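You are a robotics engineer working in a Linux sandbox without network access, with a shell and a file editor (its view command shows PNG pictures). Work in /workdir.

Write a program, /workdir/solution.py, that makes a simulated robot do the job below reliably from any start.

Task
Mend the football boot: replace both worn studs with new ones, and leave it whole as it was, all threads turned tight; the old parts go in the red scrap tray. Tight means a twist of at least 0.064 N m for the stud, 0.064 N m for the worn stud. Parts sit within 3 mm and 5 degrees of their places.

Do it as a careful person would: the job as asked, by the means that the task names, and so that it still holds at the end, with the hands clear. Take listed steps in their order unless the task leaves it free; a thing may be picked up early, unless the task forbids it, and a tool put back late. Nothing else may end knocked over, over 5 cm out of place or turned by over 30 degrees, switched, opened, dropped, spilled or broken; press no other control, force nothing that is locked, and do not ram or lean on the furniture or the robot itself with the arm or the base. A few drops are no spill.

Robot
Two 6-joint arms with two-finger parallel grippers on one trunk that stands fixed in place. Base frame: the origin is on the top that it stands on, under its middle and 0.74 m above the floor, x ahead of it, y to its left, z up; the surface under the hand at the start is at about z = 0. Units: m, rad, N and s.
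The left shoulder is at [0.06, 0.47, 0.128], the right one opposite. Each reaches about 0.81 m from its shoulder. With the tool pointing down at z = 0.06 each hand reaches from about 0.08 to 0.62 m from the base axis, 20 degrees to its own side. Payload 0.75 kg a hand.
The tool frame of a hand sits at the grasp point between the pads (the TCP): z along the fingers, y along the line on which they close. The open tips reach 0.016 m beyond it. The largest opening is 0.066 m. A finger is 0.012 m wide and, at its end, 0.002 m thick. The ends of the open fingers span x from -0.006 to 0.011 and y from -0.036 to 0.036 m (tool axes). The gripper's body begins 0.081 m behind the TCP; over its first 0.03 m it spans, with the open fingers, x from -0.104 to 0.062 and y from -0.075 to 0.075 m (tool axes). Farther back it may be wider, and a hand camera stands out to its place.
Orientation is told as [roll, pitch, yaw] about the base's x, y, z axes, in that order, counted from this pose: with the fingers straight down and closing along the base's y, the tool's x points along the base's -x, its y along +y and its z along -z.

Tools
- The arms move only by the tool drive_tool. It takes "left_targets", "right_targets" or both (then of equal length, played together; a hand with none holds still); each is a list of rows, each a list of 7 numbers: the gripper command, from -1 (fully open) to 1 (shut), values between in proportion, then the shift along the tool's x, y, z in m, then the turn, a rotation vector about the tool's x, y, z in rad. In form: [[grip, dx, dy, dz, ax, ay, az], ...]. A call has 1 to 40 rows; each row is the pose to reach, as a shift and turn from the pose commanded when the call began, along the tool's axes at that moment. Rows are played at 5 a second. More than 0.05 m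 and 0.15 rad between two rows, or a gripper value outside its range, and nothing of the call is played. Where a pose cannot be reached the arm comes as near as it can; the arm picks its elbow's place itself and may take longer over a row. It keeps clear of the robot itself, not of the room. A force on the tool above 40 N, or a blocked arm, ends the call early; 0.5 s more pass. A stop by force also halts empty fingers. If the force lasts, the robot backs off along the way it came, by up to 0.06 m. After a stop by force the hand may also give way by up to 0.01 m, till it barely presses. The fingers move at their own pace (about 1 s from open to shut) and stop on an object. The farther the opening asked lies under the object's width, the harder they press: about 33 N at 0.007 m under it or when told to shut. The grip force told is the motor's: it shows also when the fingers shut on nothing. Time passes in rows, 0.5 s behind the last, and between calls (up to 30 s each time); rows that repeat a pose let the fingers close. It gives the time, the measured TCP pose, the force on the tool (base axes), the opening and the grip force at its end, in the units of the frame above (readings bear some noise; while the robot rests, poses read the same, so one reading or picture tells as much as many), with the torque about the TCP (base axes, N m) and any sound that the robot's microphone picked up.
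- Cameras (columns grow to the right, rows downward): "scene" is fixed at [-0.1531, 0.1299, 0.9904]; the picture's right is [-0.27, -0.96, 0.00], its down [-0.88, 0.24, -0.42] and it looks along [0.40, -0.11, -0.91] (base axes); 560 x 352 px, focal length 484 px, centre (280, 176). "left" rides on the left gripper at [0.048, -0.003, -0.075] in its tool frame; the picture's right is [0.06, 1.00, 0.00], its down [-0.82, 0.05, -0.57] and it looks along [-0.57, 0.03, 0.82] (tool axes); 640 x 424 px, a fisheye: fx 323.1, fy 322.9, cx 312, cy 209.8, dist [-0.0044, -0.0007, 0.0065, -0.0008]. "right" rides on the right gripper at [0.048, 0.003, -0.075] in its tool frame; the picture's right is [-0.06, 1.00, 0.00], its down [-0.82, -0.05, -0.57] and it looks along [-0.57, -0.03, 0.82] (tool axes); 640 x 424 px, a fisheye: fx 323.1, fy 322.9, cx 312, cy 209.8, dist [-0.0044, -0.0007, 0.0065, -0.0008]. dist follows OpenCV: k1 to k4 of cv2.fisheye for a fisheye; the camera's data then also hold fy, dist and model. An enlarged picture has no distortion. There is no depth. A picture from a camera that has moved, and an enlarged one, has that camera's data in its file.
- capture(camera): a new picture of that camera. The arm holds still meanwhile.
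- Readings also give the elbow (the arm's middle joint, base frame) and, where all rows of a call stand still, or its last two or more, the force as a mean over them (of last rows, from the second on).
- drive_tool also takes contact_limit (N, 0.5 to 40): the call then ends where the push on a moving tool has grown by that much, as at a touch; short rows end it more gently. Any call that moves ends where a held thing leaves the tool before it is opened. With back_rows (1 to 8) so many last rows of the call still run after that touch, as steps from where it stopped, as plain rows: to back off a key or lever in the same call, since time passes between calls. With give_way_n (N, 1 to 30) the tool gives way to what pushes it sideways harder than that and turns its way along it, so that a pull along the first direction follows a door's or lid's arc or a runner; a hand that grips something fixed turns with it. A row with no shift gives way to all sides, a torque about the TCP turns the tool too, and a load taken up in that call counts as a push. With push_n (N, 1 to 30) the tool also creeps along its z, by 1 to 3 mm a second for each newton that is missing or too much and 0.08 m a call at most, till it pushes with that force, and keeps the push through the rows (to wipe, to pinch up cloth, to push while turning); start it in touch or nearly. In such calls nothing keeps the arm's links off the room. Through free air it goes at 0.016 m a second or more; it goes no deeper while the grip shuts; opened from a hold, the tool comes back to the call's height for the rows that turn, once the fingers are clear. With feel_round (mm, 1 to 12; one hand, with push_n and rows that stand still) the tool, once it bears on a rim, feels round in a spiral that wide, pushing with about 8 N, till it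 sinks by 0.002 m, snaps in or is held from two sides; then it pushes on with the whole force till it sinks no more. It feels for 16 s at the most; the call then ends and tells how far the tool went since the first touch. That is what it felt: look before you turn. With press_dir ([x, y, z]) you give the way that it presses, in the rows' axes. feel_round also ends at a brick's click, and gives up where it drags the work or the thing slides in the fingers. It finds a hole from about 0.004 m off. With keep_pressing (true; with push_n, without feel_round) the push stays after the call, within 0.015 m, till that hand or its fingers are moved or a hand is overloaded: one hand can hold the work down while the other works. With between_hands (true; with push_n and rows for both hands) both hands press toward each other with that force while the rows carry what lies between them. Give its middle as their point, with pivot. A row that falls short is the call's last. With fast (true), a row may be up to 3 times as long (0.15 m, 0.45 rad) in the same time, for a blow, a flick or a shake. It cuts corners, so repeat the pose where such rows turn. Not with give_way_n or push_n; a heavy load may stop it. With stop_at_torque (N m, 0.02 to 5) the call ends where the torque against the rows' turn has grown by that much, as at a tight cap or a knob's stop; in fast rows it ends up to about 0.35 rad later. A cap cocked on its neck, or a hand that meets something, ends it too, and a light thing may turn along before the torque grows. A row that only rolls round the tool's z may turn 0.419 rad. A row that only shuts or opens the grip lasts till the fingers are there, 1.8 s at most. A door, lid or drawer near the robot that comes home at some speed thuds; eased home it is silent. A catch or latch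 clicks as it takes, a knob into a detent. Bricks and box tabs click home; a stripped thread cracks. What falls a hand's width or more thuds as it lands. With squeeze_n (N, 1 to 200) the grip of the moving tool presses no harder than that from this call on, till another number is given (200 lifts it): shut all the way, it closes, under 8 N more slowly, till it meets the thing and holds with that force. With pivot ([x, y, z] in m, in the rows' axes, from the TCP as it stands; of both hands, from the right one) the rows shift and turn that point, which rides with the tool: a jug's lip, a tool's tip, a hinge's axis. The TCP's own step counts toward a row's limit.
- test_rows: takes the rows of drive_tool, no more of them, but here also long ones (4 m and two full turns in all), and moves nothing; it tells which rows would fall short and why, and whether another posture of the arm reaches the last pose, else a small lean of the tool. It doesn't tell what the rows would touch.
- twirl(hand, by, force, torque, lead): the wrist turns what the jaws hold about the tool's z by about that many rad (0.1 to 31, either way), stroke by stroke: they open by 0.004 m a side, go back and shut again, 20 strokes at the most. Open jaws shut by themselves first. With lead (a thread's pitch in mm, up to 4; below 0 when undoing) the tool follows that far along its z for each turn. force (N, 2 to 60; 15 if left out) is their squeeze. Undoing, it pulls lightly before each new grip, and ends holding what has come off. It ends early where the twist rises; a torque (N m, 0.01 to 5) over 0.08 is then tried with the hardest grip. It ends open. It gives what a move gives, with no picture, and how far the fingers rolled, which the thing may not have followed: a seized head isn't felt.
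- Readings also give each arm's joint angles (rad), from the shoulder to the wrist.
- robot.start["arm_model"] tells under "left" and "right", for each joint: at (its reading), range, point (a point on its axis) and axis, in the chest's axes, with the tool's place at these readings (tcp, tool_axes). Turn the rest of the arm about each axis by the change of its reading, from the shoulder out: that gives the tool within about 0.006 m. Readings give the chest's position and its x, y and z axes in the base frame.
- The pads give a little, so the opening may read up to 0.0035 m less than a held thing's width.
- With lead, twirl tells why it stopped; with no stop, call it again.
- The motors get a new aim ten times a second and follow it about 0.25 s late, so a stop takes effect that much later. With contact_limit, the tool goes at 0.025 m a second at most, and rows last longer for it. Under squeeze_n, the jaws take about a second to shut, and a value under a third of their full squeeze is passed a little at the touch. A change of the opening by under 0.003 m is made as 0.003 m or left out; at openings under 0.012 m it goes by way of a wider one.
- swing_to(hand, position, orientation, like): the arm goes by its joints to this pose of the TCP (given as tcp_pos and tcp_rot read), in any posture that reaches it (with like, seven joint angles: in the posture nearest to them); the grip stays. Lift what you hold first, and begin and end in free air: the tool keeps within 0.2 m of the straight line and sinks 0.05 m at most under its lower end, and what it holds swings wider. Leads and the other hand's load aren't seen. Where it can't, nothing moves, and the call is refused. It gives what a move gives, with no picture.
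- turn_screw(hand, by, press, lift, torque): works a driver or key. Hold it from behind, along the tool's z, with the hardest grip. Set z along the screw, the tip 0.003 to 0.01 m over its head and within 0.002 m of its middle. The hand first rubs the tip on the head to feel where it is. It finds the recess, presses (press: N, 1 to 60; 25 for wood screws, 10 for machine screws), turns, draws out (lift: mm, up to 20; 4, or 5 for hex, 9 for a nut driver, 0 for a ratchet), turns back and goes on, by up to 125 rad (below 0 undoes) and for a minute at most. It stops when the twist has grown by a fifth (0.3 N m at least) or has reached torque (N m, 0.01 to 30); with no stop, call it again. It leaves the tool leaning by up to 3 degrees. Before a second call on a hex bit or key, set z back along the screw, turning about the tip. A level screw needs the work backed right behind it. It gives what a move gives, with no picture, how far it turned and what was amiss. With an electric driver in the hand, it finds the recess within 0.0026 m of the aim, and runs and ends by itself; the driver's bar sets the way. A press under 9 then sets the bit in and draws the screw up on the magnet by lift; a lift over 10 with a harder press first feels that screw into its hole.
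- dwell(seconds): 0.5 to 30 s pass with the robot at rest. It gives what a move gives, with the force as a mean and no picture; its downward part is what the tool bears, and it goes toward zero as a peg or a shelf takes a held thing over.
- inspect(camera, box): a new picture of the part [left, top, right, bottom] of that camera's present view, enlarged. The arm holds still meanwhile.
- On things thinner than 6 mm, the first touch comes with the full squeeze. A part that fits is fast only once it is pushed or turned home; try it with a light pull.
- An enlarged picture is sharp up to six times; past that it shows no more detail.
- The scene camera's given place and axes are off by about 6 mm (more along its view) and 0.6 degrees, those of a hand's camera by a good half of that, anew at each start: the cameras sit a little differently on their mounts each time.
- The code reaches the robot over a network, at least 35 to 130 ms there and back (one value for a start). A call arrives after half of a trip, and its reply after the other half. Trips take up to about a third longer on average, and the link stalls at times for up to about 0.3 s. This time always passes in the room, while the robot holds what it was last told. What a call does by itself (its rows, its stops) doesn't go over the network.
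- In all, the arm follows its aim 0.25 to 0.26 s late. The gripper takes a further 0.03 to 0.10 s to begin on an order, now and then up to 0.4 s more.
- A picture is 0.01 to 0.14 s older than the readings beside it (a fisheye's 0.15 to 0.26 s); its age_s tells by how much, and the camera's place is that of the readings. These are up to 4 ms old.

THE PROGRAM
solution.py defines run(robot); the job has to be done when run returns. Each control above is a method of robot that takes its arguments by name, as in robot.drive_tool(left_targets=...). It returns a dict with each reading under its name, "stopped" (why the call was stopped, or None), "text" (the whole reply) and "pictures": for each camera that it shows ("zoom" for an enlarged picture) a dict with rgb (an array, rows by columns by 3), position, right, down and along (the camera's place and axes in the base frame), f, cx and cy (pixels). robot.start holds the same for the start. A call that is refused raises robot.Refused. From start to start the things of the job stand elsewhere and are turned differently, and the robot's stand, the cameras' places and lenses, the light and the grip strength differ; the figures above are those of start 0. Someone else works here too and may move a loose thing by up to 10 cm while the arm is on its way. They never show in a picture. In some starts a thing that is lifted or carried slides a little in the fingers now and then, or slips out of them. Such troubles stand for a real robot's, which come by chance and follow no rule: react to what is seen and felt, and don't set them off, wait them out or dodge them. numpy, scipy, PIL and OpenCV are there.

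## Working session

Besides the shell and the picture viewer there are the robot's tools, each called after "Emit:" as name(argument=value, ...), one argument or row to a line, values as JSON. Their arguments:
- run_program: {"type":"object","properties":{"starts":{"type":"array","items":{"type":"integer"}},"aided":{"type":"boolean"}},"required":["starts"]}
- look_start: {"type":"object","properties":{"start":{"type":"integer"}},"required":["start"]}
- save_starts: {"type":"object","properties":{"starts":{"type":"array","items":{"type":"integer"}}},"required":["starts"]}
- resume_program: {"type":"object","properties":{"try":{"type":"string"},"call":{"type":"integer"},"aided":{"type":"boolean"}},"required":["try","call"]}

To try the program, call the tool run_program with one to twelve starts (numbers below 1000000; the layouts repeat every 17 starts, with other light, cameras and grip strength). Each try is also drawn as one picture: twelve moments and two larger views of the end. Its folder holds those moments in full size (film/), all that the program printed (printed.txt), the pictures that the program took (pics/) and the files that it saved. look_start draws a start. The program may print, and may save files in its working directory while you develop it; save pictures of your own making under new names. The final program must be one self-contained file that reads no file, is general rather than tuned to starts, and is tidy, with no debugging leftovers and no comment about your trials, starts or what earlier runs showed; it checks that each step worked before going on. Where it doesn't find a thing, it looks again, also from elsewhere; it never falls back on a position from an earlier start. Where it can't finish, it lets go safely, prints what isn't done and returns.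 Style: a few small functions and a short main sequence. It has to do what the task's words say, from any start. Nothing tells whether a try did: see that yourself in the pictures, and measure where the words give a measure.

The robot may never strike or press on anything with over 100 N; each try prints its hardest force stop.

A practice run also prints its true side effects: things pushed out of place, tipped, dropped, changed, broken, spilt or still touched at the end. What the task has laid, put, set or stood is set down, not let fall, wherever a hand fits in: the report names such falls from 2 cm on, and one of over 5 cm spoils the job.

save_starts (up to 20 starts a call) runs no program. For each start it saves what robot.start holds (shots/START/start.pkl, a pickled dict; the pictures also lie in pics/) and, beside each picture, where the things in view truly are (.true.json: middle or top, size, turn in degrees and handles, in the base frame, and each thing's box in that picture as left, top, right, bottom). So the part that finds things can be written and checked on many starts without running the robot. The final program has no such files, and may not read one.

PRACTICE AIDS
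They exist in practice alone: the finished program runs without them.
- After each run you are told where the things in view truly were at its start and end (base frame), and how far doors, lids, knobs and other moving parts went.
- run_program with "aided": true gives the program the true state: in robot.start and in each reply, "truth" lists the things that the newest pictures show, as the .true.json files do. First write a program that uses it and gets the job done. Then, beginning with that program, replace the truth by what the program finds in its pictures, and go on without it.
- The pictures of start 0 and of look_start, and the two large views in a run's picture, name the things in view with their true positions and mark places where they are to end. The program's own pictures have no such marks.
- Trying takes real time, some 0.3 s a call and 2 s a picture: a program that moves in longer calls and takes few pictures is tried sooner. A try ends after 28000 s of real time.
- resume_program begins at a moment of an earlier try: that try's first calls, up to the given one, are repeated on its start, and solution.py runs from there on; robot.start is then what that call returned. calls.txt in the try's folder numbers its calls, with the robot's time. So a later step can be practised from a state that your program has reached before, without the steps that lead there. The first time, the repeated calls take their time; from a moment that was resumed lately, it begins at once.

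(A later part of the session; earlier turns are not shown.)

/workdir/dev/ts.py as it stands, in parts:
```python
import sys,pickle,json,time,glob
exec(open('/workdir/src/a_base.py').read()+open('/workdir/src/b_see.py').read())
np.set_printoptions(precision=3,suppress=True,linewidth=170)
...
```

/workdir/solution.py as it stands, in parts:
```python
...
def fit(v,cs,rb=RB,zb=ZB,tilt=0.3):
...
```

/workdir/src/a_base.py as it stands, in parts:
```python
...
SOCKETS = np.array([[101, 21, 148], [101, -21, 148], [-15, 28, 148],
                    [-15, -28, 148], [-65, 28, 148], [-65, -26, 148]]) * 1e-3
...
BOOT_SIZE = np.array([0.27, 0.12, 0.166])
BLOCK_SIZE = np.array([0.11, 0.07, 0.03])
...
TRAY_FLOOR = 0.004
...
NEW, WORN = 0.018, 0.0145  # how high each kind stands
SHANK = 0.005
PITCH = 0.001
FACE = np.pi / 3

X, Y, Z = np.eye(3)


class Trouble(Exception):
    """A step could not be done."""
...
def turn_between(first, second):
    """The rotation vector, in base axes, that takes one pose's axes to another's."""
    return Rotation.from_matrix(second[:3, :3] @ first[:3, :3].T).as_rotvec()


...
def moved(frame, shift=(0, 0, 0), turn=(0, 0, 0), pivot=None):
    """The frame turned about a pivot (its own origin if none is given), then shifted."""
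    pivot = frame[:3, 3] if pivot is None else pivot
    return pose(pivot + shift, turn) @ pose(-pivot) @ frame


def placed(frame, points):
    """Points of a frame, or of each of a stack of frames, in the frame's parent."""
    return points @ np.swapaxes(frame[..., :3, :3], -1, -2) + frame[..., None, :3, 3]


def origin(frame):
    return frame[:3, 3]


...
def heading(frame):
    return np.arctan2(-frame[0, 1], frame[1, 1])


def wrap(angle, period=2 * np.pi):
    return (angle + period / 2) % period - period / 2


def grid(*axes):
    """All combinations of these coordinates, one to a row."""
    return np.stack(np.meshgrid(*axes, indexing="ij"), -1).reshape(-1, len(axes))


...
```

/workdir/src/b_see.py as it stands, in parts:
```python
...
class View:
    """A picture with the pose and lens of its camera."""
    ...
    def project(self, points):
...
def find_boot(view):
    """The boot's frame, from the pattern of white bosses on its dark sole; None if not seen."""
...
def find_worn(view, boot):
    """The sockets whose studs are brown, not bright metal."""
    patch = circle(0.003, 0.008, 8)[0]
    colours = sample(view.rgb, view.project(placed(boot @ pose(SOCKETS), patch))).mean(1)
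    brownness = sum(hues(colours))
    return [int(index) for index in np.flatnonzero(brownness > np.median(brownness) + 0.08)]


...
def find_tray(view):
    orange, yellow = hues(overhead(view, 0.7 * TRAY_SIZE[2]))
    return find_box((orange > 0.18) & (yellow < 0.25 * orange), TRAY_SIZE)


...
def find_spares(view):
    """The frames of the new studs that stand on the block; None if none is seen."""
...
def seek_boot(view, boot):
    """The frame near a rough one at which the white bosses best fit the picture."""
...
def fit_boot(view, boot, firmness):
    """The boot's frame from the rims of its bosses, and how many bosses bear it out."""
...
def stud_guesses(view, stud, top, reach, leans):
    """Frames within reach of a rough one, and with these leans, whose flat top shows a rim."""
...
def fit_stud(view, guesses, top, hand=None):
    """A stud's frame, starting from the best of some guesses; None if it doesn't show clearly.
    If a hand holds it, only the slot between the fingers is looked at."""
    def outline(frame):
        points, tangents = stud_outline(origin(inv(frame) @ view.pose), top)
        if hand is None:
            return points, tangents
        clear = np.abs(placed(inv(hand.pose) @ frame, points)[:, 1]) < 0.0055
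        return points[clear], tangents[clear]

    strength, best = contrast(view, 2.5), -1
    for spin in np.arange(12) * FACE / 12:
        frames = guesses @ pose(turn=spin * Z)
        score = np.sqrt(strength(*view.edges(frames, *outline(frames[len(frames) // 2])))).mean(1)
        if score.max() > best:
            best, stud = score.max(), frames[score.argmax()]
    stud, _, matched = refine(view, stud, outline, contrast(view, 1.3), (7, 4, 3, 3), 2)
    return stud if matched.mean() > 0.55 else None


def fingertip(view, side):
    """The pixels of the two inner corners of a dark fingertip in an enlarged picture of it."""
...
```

View /workdir/dev/t.png

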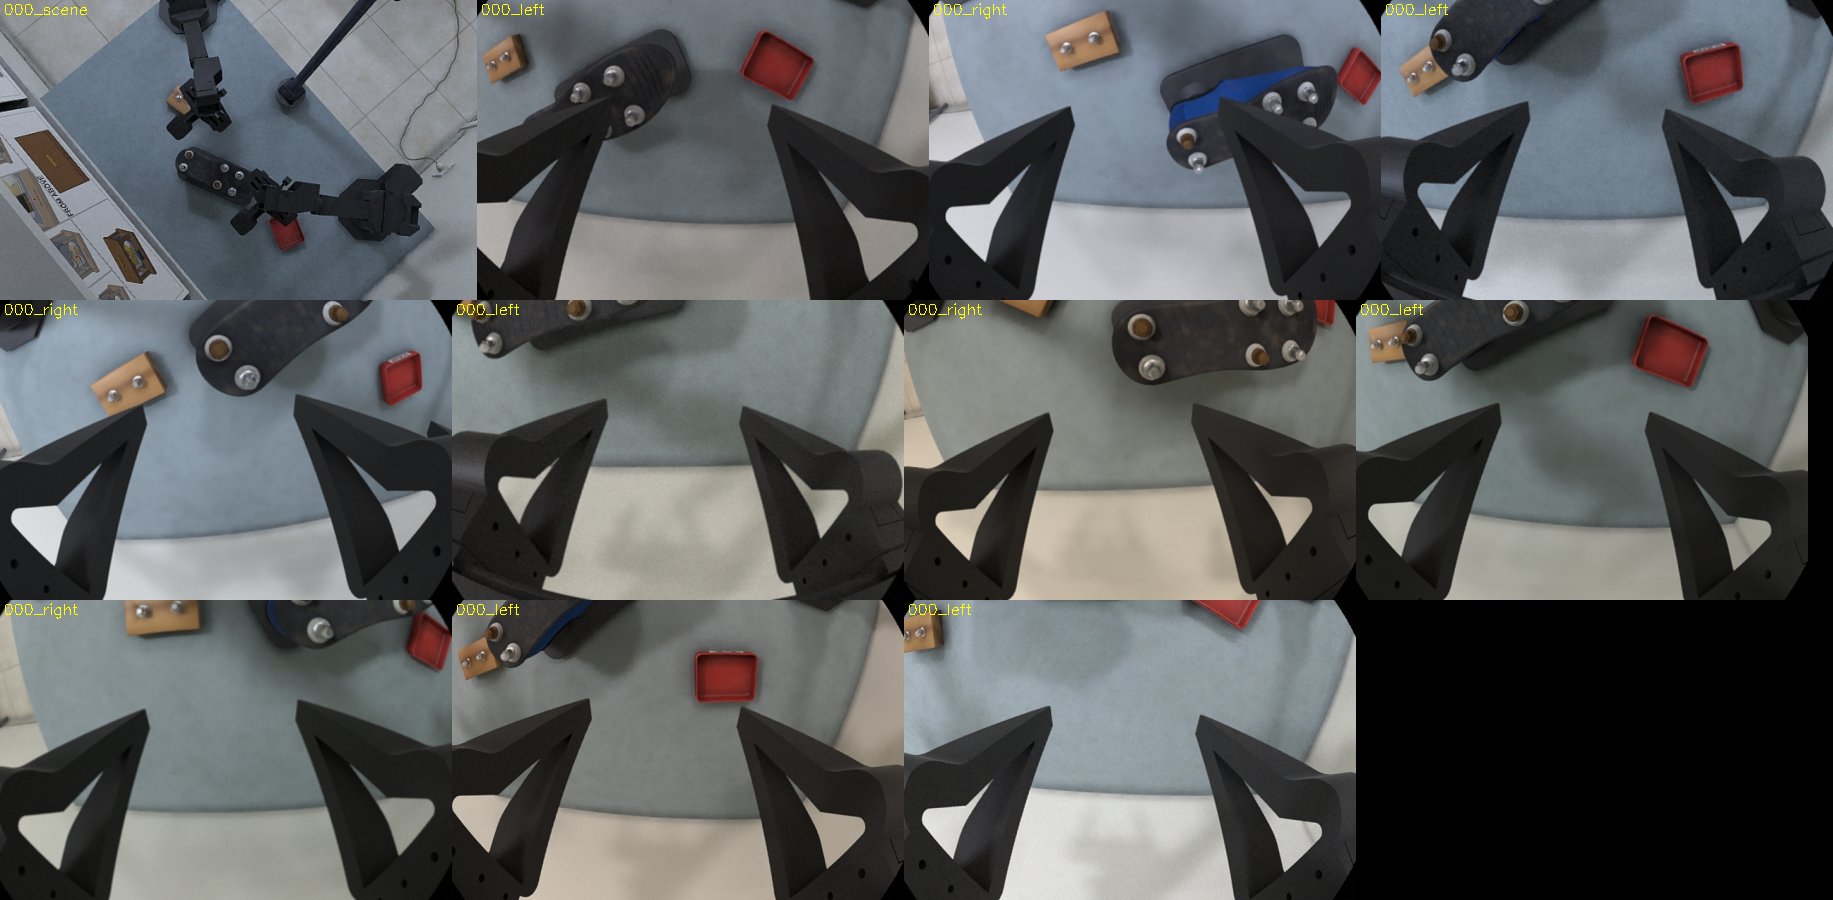

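```bash
cd /workdir && python3 - <<'EOF'
s=open('src/b_see.py').read()
s=s.replace("for spin in np.arange(12) * FACE / 12:","for spin in np.arange(-6, 6) * FACE / 12:")
open('src/b_see.py','w').write(s)
s=open('src/a_base.py').read()
s=s.replace('''X, Y, Z = np.eye(3)
''','''TRANSIT = 0.24  # the height at which a hand clears everything, also with a stud in it
GAPE = 0.024  # the opening that fits round a stud
STROKE = 2 * FACE

X, Y, Z = np.eye(3)
''')
s=s.replace('''def grid(*axes)''','''def grasp(tilt=0):
    """The tool's pose in the frame of a stud that it holds, with the camera on the -x side and
    the wrist tilted that way. The fingertips stay clear of the flange."""
    lean = np.sin(tilt)
    return pose((0.009 + 0.003 * lean) * Z, (np.pi - tilt) * Y) @ pose([-0.006 * lean, 0, -0.0115])


def grid(*axes)''')
open('src/a_base.py','w').write(s)
EOF
cat > src/c_hand.py <<'EOF'
# ---------------------------------------------------------------- a hand

class Hand:
    """One arm with its gripper and camera. Poses are its readings, levelled by what it has seen."""

    def __init__(self, robot, side):
        self.robot, self.side = robot, side
        model = robot.start["arm_model"][side]
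        shoulder, elbow, wrist = np.array(model["point"])[[1, 3, 5]]
        self.shoulder = shoulder + robot.start["chest position"]
        self.reach = 0.985 * (norm(elbow - shoulder) + norm(wrist - elbow))
        self.length = norm(model["tcp"] - wrist)
        self.grip, self.slant, self.rise, self.mount = -1, np.zeros(3), 0, np.zeros(3)
        self.take(robot.start)
        self.camera = View(robot.start["pictures"][side])
        self.camera.pose = inv(self.read) @ self.camera.pose

    def take(self, reply):
        turn = Rotation.from_euler("xyz", reply[self.side + "_tcp_rot"]).as_rotvec()
        self.read = pose(reply[self.side + "_tcp_pos"], turn) @ pose(turn=np.pi * Y)
        self.opening = reply[self.side + "_opening"]
        self.twist = np.dot(reply[self.side + "_ft_torque"], self.read[:3, 2])
        return reply["stopped"]

    @property
    def pose(self):
        return moved(self.read, self.rise * Z, self.slant)

    @property
    def holding(self):
        return self.grip == 1 and self.opening > 0.006

    def level(self, frame, height):
        """Corrects the readings by a seen frame that truly stands upright at this height."""
        slant = np.cross(frame[:3, 2], Z)
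        frame = moved(frame, turn=slant, pivot=origin(self.pose))
        self.slant = self.slant + slant
        self.rise += height - frame[2, 3]
        return pose([*frame[:2, 3], height], heading(frame) * Z)

    def view(self, point=None, width=0.036):
        """A picture of the hand's camera; enlarged to this width about a point, if one is given."""
        self.take(self.robot.dwell(seconds=0.5))
        if point is None:
            view = View(self.robot.capture(camera=self.side)["pictures"][self.side])
        else:
            point = origin(inv(self.pose) @ pose(point)) + self.mount
            half = self.camera.focal[0] * width / 2 / norm(point - origin(self.camera.pose))
            size = np.array(self.camera.rgb.shape[1::-1])
            middle = np.clip(self.camera.project(point), half, size - half)
            box = [int(edge) for edge in (*(middle - half), *(middle + half))]
            view = View(self.robot.inspect(camera=self.side, box=box)["pictures"]["zoom"])
        view.pose = self.pose @ pose(-self.mount) @ inv(self.read) @ view.pose
        return view

    def calibrate(self):
        """Finds how the camera sits on its mount from the fingertips; tells whether they fit."""
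        sightings = []
        for side in (1, -1):
            across = -side * self.opening / 2
            corners = placed(self.pose, np.array([[0.0082, across, 0.0154], [-0.0019, across, 0.0156]]))
            view = self.view(corners[0])
            sightings.append((view, corners, fingertip(view, side)))
        axes = self.pose[:3, :3]
        result = least_squares(lambda shift: np.ravel(
            [view.project(corners + axes @ shift * 1e-3) - seen for view, corners, seen in sightings]),
            np.zeros(3))
        if np.abs(result.fun).max() < 8:
            self.mount = self.mount + result.x * 1e-3
            return True
        return False

    def bearing(self, frame):
        """The direction from the shoulder to a frame."""
        return np.arctan2(*(origin(frame) - self.shoulder)[1::-1])

    def swivel(self, goal):
        """How far the wrist is rolled from the middle of its range at a pose."""
        return wrap(heading(goal) - self.bearing(goal))

    def slack(self, goal):
        """How much reach is to spare at a pose."""
        read = moved(goal, -self.rise * Z, -self.slant)
        return self.reach - norm(origin(read) - self.length * read[:3, 2] - self.shoulder)

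    def reachable(self, goal):
        """The pose, leaning towards the shoulder as far as the arm needs to get there."""
        lean = 0.02 * np.cross(origin(goal) - self.shoulder, Z)
        for _ in range(80):
            if self.slack(goal) > 0:
                break
            goal = moved(goal, turn=lean)
        return goal

    def drive(self, rows, **options):
        """Plays rows of shifts and turns in the tool's axes; tells why it was stopped, if it was."""
        rows = [[float(value) for value in (self.grip, *row)] for row in rows]
        return self.take(self.robot.drive_tool(**{self.side + "_targets": rows}, **options))

    def move(self, goal, step=0.035, **options):
        """Moves in a straight line, rolling the wrist the way that stays within its range."""
        goal, start = self.reachable(goal), self.pose
        roll = self.swivel(goal) + self.bearing(goal) - self.swivel(start) - self.bearing(start)
        shift = origin(goal) - origin(start)
        swing = turn_between(start, pose(turn=-roll * Z) @ goal)
        if abs(roll) > 2.5:
            halfway = moved(moved(start, shift / 2, swing / 2), turn=roll / 2 * Z)
            return self.move(halfway, step, **options) or self.move(goal, step, **options)
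        count = int(max(norm(shift) / step, (abs(roll) + norm(swing)) / 0.13)) + 1
        rows = []
        for share in np.minimum(np.arange(1, count + 2) / count, 1):
            turned = moved(moved(start, turn=share * swing), turn=share * roll * Z)
            rows.append([*share * shift @ self.read[:3, :3], *turn_between(start, turned) @ start[:3, :3]])
        return self.drive(rows, **options)

    def go(self, goal):
        """Goes to a pose over the top of everything."""
        path = [goal]
        if norm((origin(goal) - origin(self.pose))[:2]) > 0.03:
            path = [moved(end, (TRANSIT - end[2, 3]) * Z) for end in (self.pose, goal)
                    if end[2, 3] < TRANSIT - 0.01] + path
        for waypoint in path:
            if self.move(waypoint):
                raise Trouble(f"the {self.side} hand was stopped on its way")

    def settle(self, goal, tolerance=0.0006, tries=12):
        """Creeps up on a pose, since the joints stick and slip."""
        goal = self.reachable(goal)
        for _ in range(tries):
            turn = turn_between(self.pose, goal)
            if norm(origin(goal) - origin(self.pose)) < tolerance and norm(turn) < 0.015:
                return
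            if self.move(moved(goal, turn=-min(0.3, 0.02 / norm(turn)) * turn), step=0.008):
                raise Trouble(f"the {self.side} hand met something")

    def park(self):
        place = self.shoulder * Y + [0.3, 0, 0.29]
        if norm(place - origin(self.pose)) > 0.03:
            self.go(pose(place, np.pi * Y))

    def roll(self, angle, rate=0.4, **options):
        """Rolls about the tool's z; tells why it was stopped, if it was."""
        count = int(abs(angle) / rate) + 1
        return self.drive([[0, 0, 0, 0, 0, angle * min(k / count, 1)] for k in range(1, count + 2)],
                          **options)

    def open(self, width=GAPE):
        self.grip = max(1 - width / 0.033, -1)
        self.drive(np.zeros((2, 6)))

    def shut(self, force):
        self.grip = 1
        self.drive(np.zeros((2, 6)), squeeze_n=force)
        if not self.holding:
            raise Trouble(f"the {self.side} hand shut on nothing")


EOF
cat > src/d_job.py <<'EOF'
# ---------------------------------------------------------------- the job

GRIPPER = np.vstack([grid([-0.104, -0.05, 0, 0.062], [-0.075, 0, 0.075], [-0.081, -0.111]),
                     grid([0.035, 0.065], [-0.02, 0.02], [-0.06])])
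TILTS = np.radians([0, 20, 30, 40])


class Job:
    def __init__(self, robot):
        self.robot = robot
        self.left, self.right = Hand(robot, "left"), Hand(robot, "right")
        self.boot = None

    # ------------------------------------------------------------ looking

    def search(self, finder, name):
        """Looks for a thing with the scene camera, then with the hands' from several places."""
        self.left.park()
        self.right.park()
        found = finder(View(self.robot.capture(camera="scene")["pictures"]["scene"]))
        for ahead, aside in ((0.27, 0.55), (0.27, 0.15), (0.42, 0.55), (0.2, 0.6), (0.42, 0.2)):
            for hand in (self.left, self.right):
                if found is None:
                    hand.go(pose([ahead, aside * hand.shoulder[1], 0.3], np.pi * Y))
                    found = finder(hand.view())
                    hand.park()
        if found is None:
            raise Trouble(f"{name} can't be seen")
        return found

    def survey_boot(self, hand):
        """Takes a hand's look at the whole sole from above, wherever the boot has got to."""
        (self.left if hand is self.right else self.right).park()
        for _ in range(3):
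            ends = placed(self.boot, np.array([-0.03 * X, 0.06 * X]))
            end = ends[norm(ends - hand.shoulder, axis=1).argmin()]
            across = wrap(heading(self.boot) + np.pi / 2, np.pi)
            hand.go(pose(end + 0.28 * Z, across * Z) @ pose(turn=np.pi * Y))
            view = hand.view()
            for guess in (self.boot, find_boot(view)):
                if guess is not None:
                    boot, bosses = fit_boot(view, seek_boot(view, guess), 10)
                    if bosses >= 4:
                        self.boot = hand.level(boot, 0)
                        return
            self.boot = self.search(find_boot, "the boot")
        raise Trouble(f"the {hand.side} hand can't make out the boot")

    def track_boot(self, hand, roughly=False):
        """Keeps the boot's frame true for a hand that is close above it."""
        view = hand.view()
        guess = seek_boot(view, self.boot) if roughly else self.boot
        boot, bosses = fit_boot(view, guess, 20 if roughly else 300)
        if bosses == 0:
            raise Trouble(f"the {hand.side} hand lost sight of the boot")
        self.boot = hand.level(boot, 0)

    def measure_seated(self, hand, seat, top):
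        """Corrects the height and spin of a seat: a stud's frame in its socket, in the boot's frame."""
        socket = self.boot @ moved(seat, (SOCKETS[0, 2] - seat[2, 3]) * Z)
        view = hand.view(origin(self.boot @ seat) + top / 2 * Z)
        stud = fit_stud(view, socket @ pose(grid([0], [0], np.arange(-10, 65, 2) * 1e-4)), top)
        if stud is None:
            raise Trouble("no stud shows in the socket")
        stud = inv(socket) @ stud
        sight = origin(inv(socket) @ view.pose) - origin(stud)
        place = origin(stud) - sight * (origin(stud)[:2] @ sight[:2]) / (sight[:2] @ sight[:2])
        if norm(place[:2]) > 0.001 or norm(stud[:2, 2]) > 0.15:
            raise Trouble("the stud stands askew in its socket")
        return inv(self.boot) @ socket @ pose(place[2] * Z, heading(stud) * Z)

    def measure_held(self, hand, held):
        """Corrects the frame, in the tool's, of a new stud between the fingers."""
        stud = hand.pose @ held
        view = hand.view(origin(stud) + NEW / 2 * stud[:3, 2], 0.04)
        guesses = stud_guesses(view, stud, NEW, 0.004, grid([0], np.arange(-0.3, 0.31, 0.02), [0]))
        stud = fit_stud(view, guesses, NEW, hand)
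        if stud is None:
            raise Trouble("the stud in the hand doesn't show clearly")
        return inv(hand.pose) @ stud

    # ------------------------------------------------------------ choosing poses

    def comfort(self, hand, goals):
        """Rates tool poses by the least room that is left: to the boot, to the trunk and in reach."""
        points = placed(np.array(goals), GRIPPER).reshape(-1, 3)
        beyond = np.abs(placed(inv(self.boot), points)) - BOOT_SIZE * [0.5, 0.5, 1]
        room = min(norm(np.maximum(beyond, 0), axis=1).min() + min(beyond.max(1).min(), 0),
                   norm(points[:, :2], axis=1).min() - 0.03, 0.02, *map(hand.slack, goals))
        swivel = max(abs(hand.swivel(goal)) for goal in goals)
        return room - 0.004 * swivel - (swivel > 2.8) - 0.01 * max(norm(goal[:2, 2]) for goal in goals)

    def face(self, hand, stud, tools, step=FACE):
        """The spin of a stud's frame, in steps, that best suits these tool poses in it."""
        spins = [pose(turn=spin * Z) for spin in np.arange(0, 2 * np.pi, step)]
        scores = [self.comfort(hand, [stud @ spin @ tool for tool in tools]) for spin in spins]
        return max(scores), spins[np.argmax(scores)]

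    def nearer_hand(self, index):
        socket = origin(self.boot @ pose(SOCKETS[index]))
        return min(self.left, self.right, key=lambda hand: norm(socket - hand.shoulder))

    # ------------------------------------------------------------ working at a socket

    def straddle(self, hand, seat, top, tools):
        """Brings the open fingers round a stud in its socket, as the first of these tool poses.
        Gives the stud's seat."""
        self.survey_boot(hand)
        hand.open()
        for gap in (0.04, 0.022):
            seat = seat @ self.face(hand, self.boot @ seat, tools)[1]
            hand.go(moved(self.boot @ seat @ tools[0], gap * Z))
            self.track_boot(hand, roughly=True)
            seat = self.measure_seated(hand, seat, top)
        for gap in (0.018, 0.003):
            hand.settle(moved(self.boot @ seat @ tools[0], gap * Z), 0.0015)
            self.track_boot(hand)
        return seat

    def stroke(self, hand, seat, turn, force, **options):
        """Turns a stud (clockwise if turn is above 0) and comes back for a new grip.
        Tells whether the twist stopped it."""
        start = self.boot @ seat @ grasp()
        hand.settle(start, 0.001, 6)
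        hand.shut(force)
        stopped = hand.roll(turn, **options)
        hand.open()
        hand.roll(turn_between(hand.pose, start) @ start[:3, 2])
        return bool(stopped)

    def turning_poses(self, turn):
        return [pose(turn=-share * turn * Z) @ grasp() for share in (0, 0.25, 0.5, 0.75, 1)]

    def loosen(self, index):
        """Unscrews a worn stud till it stands free on the mouth of its socket."""
        hand = self.nearer_hand(index)
        seat = self.straddle(hand, pose(SOCKETS[index]), WORN, self.turning_poses(-STROKE))
        for _ in range(10):
            height = seat[2, 3] - SOCKETS[index, 2]
            for _ in range(3):
                self.stroke(hand, seat, -STROKE, 25 if height < PITCH / 2 else 12)
                seat = moved(seat, min(PITCH / 3, SOCKETS[index, 2] + SHANK - seat[2, 3]) * Z)
            self.track_boot(hand)
            seat = self.measure_seated(hand, seat, WORN)
            if height > SHANK - 0.6 * PITCH:
                return self.withdraw(hand), seat
        raise Trouble("the worn stud doesn't come undone")

    def tighten(self, index):
        """Screws in the new stud that stands on a socket, till it is seated and tight."""
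        hand = self.nearer_hand(index)
        seat = self.straddle(hand, pose(SOCKETS[index] + SHANK * Z), NEW, self.turning_poses(STROKE))
        for _ in range(12):
            for _ in range(3):
                stopped = self.stroke(hand, seat, STROKE, 12, stop_at_torque=0.08)
                seat = moved(seat, -min(PITCH / 3, seat[2, 3] - SOCKETS[index, 2]) * Z)
                if stopped:
                    break
            self.track_boot(hand)
            seat = self.measure_seated(hand, seat, NEW)
            seated = seat[2, 3] - SOCKETS[index, 2] < PITCH / 2
            if seated and self.stroke(hand, seat, FACE, 25, rate=0.04, stop_at_torque=0.13):
                return self.withdraw(hand)
        raise Trouble("the new stud doesn't come tight")

    def withdraw(self, hand):
        hand.move(moved(hand.pose, 0.03 * Z), step=0.008)

    # ------------------------------------------------------------ carrying studs

    def lift(self, hand):
        hand.shut(20)
        self.withdraw(hand)
        if not hand.holding:
            raise Trouble("the stud slipped out of the fingers")

    def scrap(self, index, seat, slot):
        """Takes a loosened stud off its socket and sets it down in the tray."""
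        hand = self.left
        tilt = max(TILTS, key=lambda tilt: self.face(hand, self.boot @ seat, [grasp(tilt)])[0])
        seat = self.straddle(hand, seat, WORN, [grasp(tilt)])
        hand.settle(self.boot @ seat @ grasp(tilt))
        self.lift(hand)
        tools = [grasp(tilt), grasp(tilt) @ pose(-0.1 * Z)]
        for _ in range(4):
            spot = self.tray @ pose([slot, 0, TRAY_FLOOR + SHANK])
            spot = spot @ self.face(hand, spot, tools, FACE / 2)[1]
            hand.go(spot @ tools[1])
            tray = find_tray(hand.view())
            if tray is None:
                self.tray = self.search(find_tray, "the tray")
                continue
            shift, self.tray = origin(tray) - origin(self.tray), tray
            if norm(shift) < 0.03:
                break
        goal = moved(spot @ tools[0], shift)
        hand.move(moved(goal, 0.03 * Z))
        hand.settle(moved(goal, 0.025 * Z), 0.003, 3)
        for _ in range(5):
            before = hand.pose[2, 3]
            stopped = hand.move(moved(goal, -0.015 * Z), step=0.003, contact_limit=5)
            if hand.pose[2, 3] < goal[2, 3] + 0.012:
                break
        hand.open()
        hand.go(spot @ tools[1])
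        hand.view()

    def fetch(self, index):
        """Takes a new stud from the block, tilted so that the hand can set it on this socket.
        Gives the stud's frame in the tool's."""
        hand = self.right
        socket = self.boot @ pose(SOCKETS[index] + 2 * SHANK * Z)
        spares = self.search(find_spares, "a new stud")
        choices = []
        for tilt in TILTS:
            tools = [grasp(tilt), grasp(tilt) @ pose(-0.07 * Z)]
            there = self.face(hand, socket, tools[:1], FACE / 2)[0]
            for spare in spares:
                here, spin = self.face(hand, spare, tools)
                choices.append((min(here, there) + 0.1 * (here + there), spare @ spin, tools[0]))
        _, stud, tool = max(choices, key=lambda choice: choice[0])
        hand.open(0.066)
        hand.go(stud @ tool @ pose(-0.07 * Z))
        spares = find_spares(hand.view())
        if spares is None:
            raise Trouble("the block isn't where it was")
        shift = min((origin(spare) - origin(stud) for spare in spares), key=norm)
        if norm(shift) > 0.04:
            raise Trouble("the block isn't where it was")
        stud = moved(stud, shift)
        for gap, reach, lean in ((0.045, 0.008, 0.12), (0.022, 0.004, 0.04), (0.004, 0.003, 0.02)):
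            hand.settle(stud @ tool @ pose(-gap * Z), gap / 20 + 0.001, 6)
            view = hand.view(origin(stud) + NEW / 2 * Z, 0.03 + 2 * reach)
            leans = np.arange(-lean, lean + 0.01, 0.02)
            stud = fit_stud(view, stud_guesses(view, stud, NEW, reach, grid(leans, leans, [0])), NEW)
            if stud is None:
                raise Trouble("the new stud doesn't show clearly")
            stud = hand.level(stud, BLOCK_SIZE[2])
            hand.open()
        hand.settle(stud @ tool)
        self.lift(hand)
        return inv(tool)

    def insert(self, index, held):
        """Sets the held stud on the mouth of a socket, where the thread catches it, and lets go."""
        hand = self.right
        self.survey_boot(hand)
        held = self.measure_held(hand, held)
        seat = pose(SOCKETS[index] + SHANK * Z)
        seat = seat @ self.face(hand, self.boot @ seat, [moved(inv(held), SHANK * Z)], FACE / 2)[1]
        hand.go(moved(self.boot @ seat @ inv(held), 0.03 * Z))
        self.track_boot(hand, roughly=True)
        hand.settle(moved(self.boot @ seat @ inv(held), 0.012 * Z), 0.002)
        self.track_boot(hand)
        for _ in range(4):
            hand.settle(moved(self.boot @ seat @ inv(held), 0.004 * Z), 0.001)
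            self.track_boot(hand)
            held = self.measure_held(hand, held)
            hand.settle(moved(self.boot @ seat @ inv(held), 0.002 * Z))
            hand.settle(moved(self.boot @ seat @ inv(held), -0.0005 * Z), 0.0007, 5)
            self.track_boot(hand)
            held = self.measure_held(hand, held)
            miss = origin(inv(self.boot @ seat) @ hand.pose @ held)
            if norm(miss[:2]) < 0.0008 and miss[2] < 0.0008:
                hand.open()
                self.track_boot(hand)
                self.measure_seated(hand, seat, NEW)
                return self.withdraw(hand)
        raise Trouble("the new stud doesn't find its socket")


def run(robot):
    job = Job(robot)
    for hand in (job.left, job.right):
        hand.park()
        hand.calibrate()
    view = View(robot.capture(camera="scene")["pictures"]["scene"])
    job.boot = find_boot(view)
    job.tray = find_tray(view)
    for slot, index in zip((-0.018, 0.018), find_worn(view, job.boot)):
        _, seat = job.loosen(index)
        job.scrap(index, seat, slot)
        job.insert(index, job.fetch(index))
        job.tighten(index)
    job.left.park()
    job.right.park()
EOF
cat > src/z_dbg.py <<'EOF'


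# ======== development hooks (not part of the final program)
import pickle, time, traceback
np.set_printoptions(precision=1, suppress=True, linewidth=200)
DBG = dict(t=0, truth=None, keep=[], calls=0, quiet=0)
def _mm(x): return np.round(np.asarray(x) * 1e3, 1)
def _fr(T): return 'None' if T is None else f"{_mm(T[:3,3])} ax{np.degrees(T[:2,2]).round(1)} yaw{np.degrees(heading(T)):.1f}"
def _log(*a): print(f"[{DBG['t']:.0f} #{DBG['calls']}]", *a)
class _Robot:
    def __init__(s, r): s.r = r; s.start = r.start; s.Refused = r.Refused
    def __getattr__(s, name):
        def call(**kw):
            out = getattr(s.r, name)(**kw); DBG['calls'] += 1; DBG['t'] = out.get('t', DBG['t']); DBG['last'] = out
            if out.get('truth'): DBG['truth'] = out['truth']
            if out.get('pictures'): DBG['pic'] = DBG['calls']
            extra = [l for l in out['text'].split('\n') if any(k in l for k in ('sound', 'hear', 'reach', 'short', 'left the', 'clear of'))]
            if out.get('stopped') or extra: _log('   !!', name, out.get('stopped'), extra)
            return out
        return call
def _wrap(owner, name, show, before=None):
    f = owner[name] if isinstance(owner, dict) else getattr(owner, name)
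    def g(*a, **k):
        pre = before(*a, **k) if before else None
        r = f(*a, **k); show(r, pre, *a, **k); return r
    if isinstance(owner, dict): owner[name] = g
    else: setattr(owner, name, g)
def _truth(near=None, names=('stud', 'worn stud'), r=0.035):
    return [(t['name'][0], _mm(t['centre']), t['yaw'], t['tilt']) for t in DBG['truth'] or [] if t['name'] in names and 'centre' in t and (near is None or norm(np.array(t['centre'])[:2] - near[:2]) < r)]
def _keep(tag, view, **kw):
    DBG['keep'].append(dict(tag=tag, pic=DBG['pic'], pose=view.pose, focal=view.focal, centre=view.centre, dist=view.dist, **kw))
G = globals()
def _refine(r, pre, view, frame, outline, strength, spans, firm): DBG['share'] = r[2].mean(); DBG['n'] = r[2].sum(); DBG['fit'] = r[0]
_wrap(G, 'refine', _refine)
_wrap(G, 'fit_boot', lambda r, pre, v, b, f: (_keep('boot', v, guess=b, firm=f, out=r[0]), DBG.update(bosses=r[1])))
_wrap(G, 'fit_stud', lambda r, pre, v, g, top, hand=None: (_keep('stud', v, guess=g[len(g) // 2], top=top, hand=hand and hand.pose, out=r), r is None and _log('   stud fit failed, share %.2f' % DBG['share'])))
for _n in ('find_boot', 'find_tray', 'find_block'): _wrap(G, _n, lambda r, pre, v, n=_n: (_keep(n, v, out=r), _log('  ', n, _fr(r))))
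_wrap(G, 'find_spares', lambda r, pre, v: _log('   spares', r and [_mm(s[:2, 3]) for s in r]))
_wrap(Hand, 'calibrate', lambda r, pre, h: _log(h.side, 'mount', r, _mm(h.mount)))
_wrap(Hand, 'level', lambda r, pre, h, fr, z: _log(f"   level {h.side[0]} n{DBG['n']} {'b%d' % DBG['bosses'] if z == 0 else 'q%.2f' % DBG['share']} d{np.degrees(fr[:2,2])} slant{np.degrees(h.slant[:2])} rise{_mm(h.rise)} -> {_mm(r[:2,3])} {np.degrees(heading(r)):.1f} | tool in it {_fr(inv(r) @ h.pose)}"))
_wrap(Job, 'measure_seated', lambda r, pre, j, h, seat, top: _log(f"   seated h{_mm(r[2,3]-SOCKETS[0,2])} spin{np.degrees(heading(r)):.1f} q{DBG['share']:.2f} raw {_fr(inv(j.boot @ r) @ DBG['fit'])}", _truth(origin(j.boot @ r), r=0.028)))
_wrap(Job, 'measure_held', lambda r, pre, j, h, held: _log(f"   held {_fr(r)} q{DBG['share']:.2f} in boot {_fr(inv(j.boot) @ h.pose @ r)}", _truth(origin(h.pose), r=0.028)))
_wrap(Hand, 'settle', lambda r, pre, h, goal, *a: DBG['quiet'] or _log(f"   settle {DBG['calls']-pre} its err {_mm(origin(goal)-origin(h.pose))} {np.degrees(turn_between(h.pose,goal))} F{DBG['last'].get(h.side+'_force')} slack{_mm(h.slack(goal))}"), lambda *a: DBG['calls'])
_wrap(Hand, 'shut', lambda r, pre, h, f: DBG.update(op=h.opening, F=DBG['last'][h.side + '_force'], tw0=h.twist) or DBG['quiet'] or _log('   shut', _mm(h.opening), DBG['F']))
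_wrap(Hand, 'roll', lambda r, pre, h, *a, **k: h.grip == 1 and DBG.update(tw=h.twist, op2=h.opening, F2=DBG['last'][h.side + '_force']))
def _stroke(r, pre, j, h, seat, turn, force, **k):
    DBG['quiet'] = 0; _log(f"   stroke {DBG['calls']-pre} calls f{force} op{_mm(DBG['op'])}/{_mm(DBG['op2'])} twist {DBG['tw0']:.2f}/{DBG['tw']:.2f} F{DBG['F']}/{DBG['F2']} end err {_mm(origin(j.boot@seat@grasp())-origin(h.pose))}", 'STOP' * r)
_wrap(Job, 'stroke', _stroke, lambda *a, **k: DBG.update(quiet=1) or DBG['calls'])
for _n in ('loosen', 'scrap', 'fetch', 'insert', 'tighten'):
    _wrap(Job, _n, lambda r, pre, *a, n=_n, **k: _log('== done', n, _truth(names=('football boot', 'stud block', 'worn stud'))), lambda *a, n=_n, **k: _log('== begin', n))
_run = run
def run(robot):
    t0 = time.time()
    try: _run(_Robot(robot))
    except Exception: traceback.print_exc(); print(traceback.format_exc())
    finally:
        pickle.dump(DBG['keep'], open('keep.pkl', 'wb')); _log('real %.0f s' % (time.time() - t0)); print('\n' * 40)
EOF
cat > src/mk.sh <<'EOF'
cd /workdir; cat src/a_base.py src/b_see.py src/c_hand.py src/d_job.py "$@" > solution.py; python3 -c "import solution"; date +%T
EOF
sh src/mk.sh src/z_dbg.py
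```

```text
06:12:43
```

Emit:
run_program(
  starts=[0],
  aided=true,
)

```text
start 0: the program ran to its end; ended at 309 s after 248 calls; force stops 0; side effects: fb worn0 is still touched; picture: runs/014_start0/film.png
truly, at the start (base frame, m): football boot middle [0.199, -0.017, 0.074], turned -52.0 degrees; stud middle [0.292, -0.234, 0.037], turned -74.0 degrees; stud middle [0.277, -0.083, 0.154], turned -52.0 degrees; stud middle [0.167, -0.022, 0.154], turned -52.0 degrees; stud middle [0.305, -0.282, 0.037], turned -74.0 degrees; stud middle [0.138, 0.019, 0.154], turned -52.0 degrees; stud middle [0.181, 0.052, 0.154], turned -52.0 degrees; worn stud middle [0.244, -0.109, 0.152], turned -52.0 degrees; worn stud middle [0.212, 0.013, 0.152], turned -52.0 degrees; red scrap tray top [0.323, 0.265, 0.004], turned -69.0 degrees; stud block middle [0.298, -0.258, 0.015], turned -74.0 degrees; red scrap tray middle [0.323, 0.265, 0.013], turned -69.0 degrees
truly, at the end (base frame, m): football boot middle [0.199, -0.017, 0.074], turned -52.0 degrees; stud middle [0.292, -0.234, 0.037], turned -74.0 degrees; stud middle [0.277, -0.083, 0.154], turned -52.0 degrees; stud middle [0.167, -0.022, 0.154], turned -52.0 degrees; stud middle [0.305, -0.282, 0.037], turned -74.0 degrees; stud middle [0.138, 0.019, 0.154], turned -52.0 degrees; stud middle [0.181, 0.052, 0.154], turned -52.0 degrees; worn stud middle [0.272, 0.272, 0.219], turned -40.0 degrees; worn stud middle [0.212, 0.013, 0.152], turned -52.0 degrees; red scrap tray top [0.323, 0.265, 0.004], turned -69.0 degrees; red scrap tray middle [0.323, 0.265, 0.013], turned -69.0 degrees; stud block middle [0.298, -0.258, 0.015], turned -74.0 degrees
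-3.9 q0.89 raw [-0.2 -0.3  0.5] ax[-0.4 -0.3] yaw0.0 [('w', array([ 244., -109.,  157.]), -56.0, 0)]
[272 #215]    !! drive_tool None ['left hand out of reach, approached as far as the arm can: row 1 (row 1: the arm is stretched; short by 0.005 m and 0.052 rad)']
[276 #218]    level l n77 b2 d[1.1 0.7] slant[ 1.1 -2.3] rise4.3 -> [197.8 -23.2] -49.2 | tool in it [ 97.  -14.4 179.7] ax[27.7 -0.3] yaw-4.3
[278 #220]    seated h4.9 spin19.8 q0.84 raw [0.1 0.5 0.1] ax[0.5 0.6] yaw-0.0 [('w', array([ 245., -109.,  157.]), -32.0, 1)]
[282 #223]    settle 3 its err [-0.4  0.8  0.8] [ 0.3  0.  -0. ] F[-0.8, 4.6, -0.8] slack7.8
[283 #225]    level l n80 b2 d[-0. -0.] slant[ 1.1 -2.2] rise4.7 -> [200.2 -21.4] -49.3 | tool in it [ 98.7 -25.3 192.4] ax[27.2  9.6] yaw19.9
[289 #230]    settle 5 its err [ 0.3  0.2 -1. ] [ 0.2 -0.1  0.1] F[0.6, -5.2, 1.8] slack15.0
[290 #232]    level l n77 b2 d[-0. -0.] slant[ 1.1 -2.2] rise4.6 -> [200.6 -21.4] -49.3 | tool in it [ 97.7 -22.6 178.9] ax[27.   9.5] yaw19.8
[302 #244]    settle 12 its err [0.4 0.7 0.5] [ 0.2  0.  -0.1] F[0.0, 0.7, -0.4] slack16.1
[303 #245]    shut 12.1 [1.8, -1.5, 0.2]
[309 #248]    !! drive_tool stopped in row 13 (left hand): the arm was blocked; the commanded pose is now the measured one []
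Traceback (most recent call last):
  File "solution.py", line 868, in run
    try: _run(_Robot(robot))
         ~~~~^^^^^^^^^^^^^^^
  File "solution.py", line 810, in run
    job.scrap(index, seat, slot)
    ~~~~~~~~~^^^^^^^^^^^^^^^^^^^
  File "solution.py", line 839, in g
    r = f(*a, **k); show(r, pre, *a, **k); return r
  File "solution.py", line 716, in scrap
    hand.go(spot @ tools[1])
    ~~~~~~~^^^^^^^^^^^^^^^^^
  File "solution.py", line 495, in go
    raise Trouble(f"the {self.side} hand was stopped on its way")
<run_path>.Trouble: the left hand was stopped on its way
Traceback (most recent call last):
  File "solution.py", line 868, in run
    try: _run(_Robot(robot))
         ~~~~^^^^^^^^^^^^^^^
  File "solution.py", line 810, in run
    job.scrap(index, seat, slot)
    ~~~~~~~~~^^^^^^^^^^^^^^^^^^^
  File "solution.py", line 839, in g
    r = f(*a, **k); show(r, pre, *a, **k); return r
  File "solution.py", line 716, in scrap
    hand.go(spot @ tools[1])
    ~~~~~~~^^^^^^^^^^^^^^^^^
  File "solution.py", line 495, in go
    raise Trouble(f"the {self.side} hand was stopped on its way")
<run_path>.Trouble: the left hand was stopped on its way

[309 #248] real 492 s
```

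```bash
cd /workdir; grep -v '^$' runs/014_start0/printed.txt | head -70 | cut -c1-230; tail -4 runs/014_start0/calls.txt | cut -c1-600
```

```text
[6 #5] left mount False [0. 0. 0.]
[11 #10] right mount True [ 4.6 -0.5 -2.4]
[11 #11]    find_boot [188. -16.   0.] ax[0. 0.] yaw-52.5
[11 #11]    find_tray [313.3 262.5   0. ] ax[0. 0.] yaw111.3
[11 #11] == begin loosen
[16 #14]    find_boot [206. -34.   0.] ax[0. 0.] yaw-48.0
[16 #14]    level r n304 b6 d[-1.9  3.5] slant[3.5 1.9] rise1.4 -> [204.7 -22.4] -48.9 | tool in it [ 45.1 -14.  278. ] ax[-3.   0.6] yaw86.5
[22 #19]    level r n163 b4 d[0.8 0.6] slant[4.2 1.1] rise0.1 -> [201.8 -25.3] -48.3 | tool in it [101.4 -17.6 207.8] ax[0.1 0.8] yaw59.3
[23 #21]    seated h0.1 spin60.0 q0.76 raw [ 0.1  0.1 -0.4] ax[-0.7 -0.3] yaw0.0 [('w', array([ 244., -109.,  152.]), -52.0, 0)]
[25 #24]    level r n156 b4 d[-0.3 -0.5] slant[3.7 1.4] rise0.5 -> [201.1 -25.9] -48.1 | tool in it [101.9 -19.9 190.9] ax[ 0.2 -0.1] yaw59.2
[27 #26]    seated h0.2 spin60.0 q0.83 raw [ 0.   0.1 -0.1] ax[-0.3  0. ] yaw0.0 [('w', array([ 244., -109.,  152.]), -52.0, 0)]
[31 #30]    settle 4 its err [-0.3  0.7  1.1] [ 0.  -0.2 -0.1] F[0.8, 1.1, -0.3] slack109.9
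[32 #32]    level r n158 b5 d[-0.  0.] slant[3.7 1.4] rise0.6 -> [200.7 -25.9] -48.0 | tool in it [102.  -21.1 186. ] ax[-0.1 -0.1] yaw60.0
[37 #36]    settle 4 its err [0.7 0.6 0.5] [-0.2  0.4 -0. ] F[0.5, 0.1, 1.3] slack117.9
[38 #38]    level r n123 b4 d[-0.1  0. ] slant[3.7 1.5] rise0.6 -> [200.6 -25.8] -47.9 | tool in it [101.  -22.1 171. ] ax[0.1 0.4] yaw60.0
[50 #48]    stroke 10 calls f25 op12.1/12.1 twist 0.03/0.01 F[-0.9, 0.1, 2.9]/[-3.1, -1.8, 5.8] end err [ 0.3 -2.   0.3] 
[63 #58]    stroke 10 calls f25 op12.1/12.1 twist 0.04/0.02 F[1.5, 2.7, 0.1]/[2.2, 3.0, 0.1] end err [0.3 1.2 0. ] 
[71 #63]    stroke 5 calls f25 op12.1/12.1 twist 0.00/0.02 F[0.5, 1.4, 1.0]/[-0.4, -0.6, 0.2] end err [ 1.1 -0.1 -0.6] 
[72 #65]    level r n124 b4 d[-0.  0.] slant[3.7 1.5] rise0.7 -> [200.6 -25.9] -47.9 | tool in it [100.  -21.6 170.2] ax[-0.1  0.1] yaw60.5
[73 #67]    seated h1.2 spin59.1 q0.91 raw [ 0.1  0.1 -0.1] ax[-0.1 -0. ] yaw0.0 [('w', array([ 244., -109.,  153.]), -53.0, 0)]
[82 #73]    stroke 6 calls f12 op12.4/12.4 twist -0.01/0.03 F[-0.9, -0.5, -0.7]/[-0.5, 0.0, 0.4] end err [-0.3  0.2 -1. ] 
[89 #77]    stroke 4 calls f12 op12.4/12.4 twist -0.01/0.03 F[-0.1, -0.1, 0.7]/[-1.9, -1.8, 0.0] end err [-0.5  0.3 -1.2] 
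[97 #82]    stroke 5 calls f12 op12.4/12.4 twist 0.01/0.02 F[0.6, -0.6, -0.4]/[-1.0, -0.5, 1.4] end err [-0.1 -0.  -1. ] 
[98 #84]    level r n122 b4 d[-0.  0.] slant[3.7 1.6] rise0.4 -> [200.5 -26. ] -47.9 | tool in it [100.9 -20.7 171.2] ax[-0.1  0.2] yaw59.5
[100 #86]    seated h1.8 spin58.2 q0.90 raw [ 0.   0.1 -0. ] ax[-0.1 -0. ] yaw-0.0 [('w', array([ 244., -109.,  154.]), -54.0, 0)]
[111 #94]    stroke 8 calls f12 op12.4/12.4 twist -0.03/0.00 F[0.3, 0.8, 3.2]/[-1.1, -1.1, 2.4] end err [ 0.  -0.3  0.2] 
[118 #98]    stroke 4 calls f12 op12.4/12.4 twist -0.02/0.04 F[-0.2, -0.8, 1.7]/[-0.2, -0.1, 3.5] end err [ 0.7 -0.1  1. ] 
[127 #104]    stroke 6 calls f12 op12.4/12.4 twist -0.01/-0.02 F[-0.7, -2.5, 0.0]/[-1.3, -1.7, 0.6] end err [-0.6  0.2  0.3] 
[128 #106]    level r n119 b4 d[-0. -0.] slant[3.7 1.6] rise0.7 -> [200.8 -25.9] -47.9 | tool in it [101.3 -21.  171.1] ax[ 0.1 -0.1] yaw58.6
[129 #108]    seated h2.6 spin57.4 q0.89 raw [ 0.   0.  -0.1] ax[-0.1 -0. ] yaw0.0 [('w', array([ 244., -109.,  155.]), -55.0, 0)]
[137 #113]    stroke 5 calls f12 op12.4/12.4 twist -0.01/0.00 F[-0.6, -2.0, -0.3]/[-2.0, -3.2, 2.4] end err [ 0.1 -1.3  0. ] 
[149 #122]    stroke 9 calls f12 op12.4/12.4 twist -0.01/0.05 F[1.1, 3.9, 0.4]/[2.6, 3.0, -0.4] end err [0.6 1.7 0.1] 
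[158 #128]    stroke 6 calls f12 op12.4/12.4 twist 0.01/0.00 F[-1.1, -3.1, -0.6]/[-0.5, -3.1, -0.3] end err [ 0.7 -0.8 -0.7] 
[159 #130]    level r n120 b3 d[ 0. -0.] slant[3.7 1.6] rise0.7 -> [200.8 -26.1] -47.9 | tool in it [ 99.7 -20.8 172.7] ax[-0.   0.2] yaw58.2
[160 #132]    seated h3.5 spin56.5 q0.89 raw [ 0.1  0.1 -0.2] ax[-0.1 -0. ] yaw0.0 [('w', array([ 244., -109.,  156.]), -56.0, 0)]
[174 #142]    stroke 10 calls f12 op12.4/12.4 twist -0.03/0.02 F[-0.8, 0.6, 0.9]/[1.9, 0.7, -0.3] end err [ 1.1 -0.1 -0.3] 
[187 #152]    stroke 10 calls f12 op12.4/12.4 twist -0.03/0.03 F[-2.4, -4.2, 1.9]/[-2.3, -2.8, 0.8] end err [-1.2 -0.9 -0.1] 
[200 #162]    stroke 10 calls f12 op12.4/12.4 twist 0.02/-0.00 F[-0.8, -0.5, 0.3]/[-0.1, -0.8, -0.3] end err [-0.2 -0.6 -1.5] 
[201 #164]    level r n108 b3 d[0. 0.] slant[3.7 1.5] rise0.6 -> [200.8 -26.1] -47.9 | tool in it [100.7 -20.3 174.3] ax[0.2 0.1] yaw56.2
[202 #166]    seated h4.4 spin55.8 q0.89 raw [ 0.1  0.2 -0.2] ax[-0.1 -0. ] yaw0.0 [('w', array([ 244., -109.,  156.]), -56.0, 0)]
[212 #173]    stroke 7 calls f12 op12.4/12.4 twist 0.04/-0.01 F[0.9, 1.8, -0.2]/[-0.1, 1.9, 0.9] end err [-0.1  0.6  0.1] 
[220 #177]    stroke 4 calls f12 op12.4/12.4 twist -0.03/0.03 F[0.4, 1.7, -0.3]/[0.9, 1.5, 0.1] end err [ 0.   0.9 -0.3] 
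[227 #181]    stroke 4 calls f12 op12.4/12.4 twist 0.01/0.03 F[0.6, 2.3, 0.6]/[-0.2, 0.8, -0.4] end err [-0.3  0.8 -0.1] 
[228 #183]    level r n106 b3 d[0. 0.] slant[3.8 1.5] rise0.3 -> [200.6 -26.2] -47.9 | tool in it [101.9 -21.1 173.3] ax[-0.2 -0.1] yaw56.2
[229 #185]    seated h5.2 spin56.1 q0.89 raw [ 0.2 -0.2 -0.4] ax[-0.1 -0.1] yaw-0.0 [('w', array([ 244., -109.,  157.]), -56.0, 0)]
[236 #189]    stroke 4 calls f12 op12.4/12.4 twist 0.03/-0.00 F[0.1, 1.5, -0.5]/[-0.3, 1.1, -0.2] end err [-0.3  0.5 -0.1] 
[243 #193]    stroke 4 calls f12 op12.4/12.4 twist -0.01/0.01 F[-0.2, 0.1, 0.2]/[0.9, 2.1, 2.1] end err [-0.4  0.7 -0.1] 
[250 #197]    stroke 4 calls f12 op12.4/12.4 twist 0.01/-0.02 F[-0.2, -0.4, -0.7]/[-0.4, 2.0, -0.6] end err [-1.   1.  -0.3] 
[251 #199]    level r n105 b3 d[0. 0.] slant[3.8 1.5] rise0.4 -> [200.7 -26.5] -47.9 | tool in it [102.2 -20.9 173.8] ax[-0.2  0.1] yaw56.5
[252 #201]    seated h5.0 spin56.3 q0.89 raw [ 0.1 -0.1 -0.2] ax[-0.1 -0.1] yaw0.0 [('w', array([ 244., -109.,  157.]), -56.0, 0)]
[254 #202] == done loosen [('f', array([199., -17.,  74.]), -52.0, 0), ('w', array([ 244., -109.,  157.]), -56.0, 0), ('w', array([212.,  13., 152.]), -52.0, 0), ('s', array([ 298., -258.,   15.]), -74.0, 0)]
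[254 #202] == begin scrap
[263 #207]    find_boot [198. -16.   0.] ax[0. 0.] yaw-49.5
[263 #207]    level l n327 b6 d[1.3 0. ] slant[ 0.  -1.3] rise5.9 -> [204.9 -12.2] -49.4 | tool in it [-22.6 -12.2 282.6] ax[2.4 0.8] yaw91.0
[267 #209]    !! drive_tool None ['left hand out of reach, approached as far as the arm can: row 3 (row 3: joint 5 at its end (1 is at the shoulder); short by 0.006 m and 0.052 rad)']
[268 #210]    !! drive_tool None ['left hand out of reach, approached as far as the arm can: row 1 (row 1: the arm is stretched; short by 0.004 m and 0.035 rad)']
[269 #212]    level l n317 b6 d[-0.1  0.3] slant[ 0.4 -1.2] rise5.3 -> [204.9 -13.5] -49.5 | tool in it [ -4.9 -12.4 272.6] ax[3.5 5.3] yaw74.7
[271 #214]    seated h5.2 spin-3.9 q0.89 raw [-0.2 -0.3  0.5] ax[-0.4 -0.3] yaw0.0 [('w', array([ 244., -109.,  157.]), -56.0, 0)]
[272 #215]    !! drive_tool None ['left hand out of reach, approached as far as the arm can: row 1 (row 1: the arm is stretched; short by 0.005 m and 0.052 rad)']
[276 #218]    level l n77 b2 d[1.1 0.7] slant[ 1.1 -2.3] rise4.3 -> [197.8 -23.2] -49.2 | tool in it [ 97.  -14.4 179.7] ax[27.7 -0.3] yaw-4.3
[278 #220]    seated h4.9 spin19.8 q0.84 raw [0.1 0.5 0.1] ax[0.5 0.6] yaw-0.0 [('w', array([ 245., -109.,  157.]), -32.0, 1)]
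[282 #223]    settle 3 its err [-0.4  0.8  0.8] [ 0.3  0.  -0. ] F[-0.8, 4.6, -0.8] slack7.8
[283 #225]    level l n80 b2 d[-0. -0.] slant[ 1.1 -2.2] rise4.7 -> [200.2 -21.4] -49.3 | tool in it [ 98.7 -25.3 192.4] ax[27.2  9.6] yaw19.9
[289 #230]    settle 5 its err [ 0.3  0.2 -1. ] [ 0.2 -0.1  0.1] F[0.6, -5.2, 1.8] slack15.0
[290 #232]    level l n77 b2 d[-0. -0.] slant[ 1.1 -2.2] rise4.6 -> [200.6 -21.4] -49.3 | tool in it [ 97.7 -22.6 178.9] ax[27.   9.5] yaw19.8
[302 #244]    settle 12 its err [0.4 0.7 0.5] [ 0.2  0.  -0.1] F[0.0, 0.7, -0.4] slack16.1
[303 #245]    shut 12.1 [1.8, -1.5, 0.2]
[309 #248]    !! drive_tool stopped in row 13 (left hand): the arm was blocked; the commanded pose is now the measured one []
Traceback (most recent call last):
  File "solution.py", line 868, in run
245 303.2 s drive_tool
246 304.7 s drive_tool
247 305.9 s drive_tool
248 309.2 s drive_tool
```

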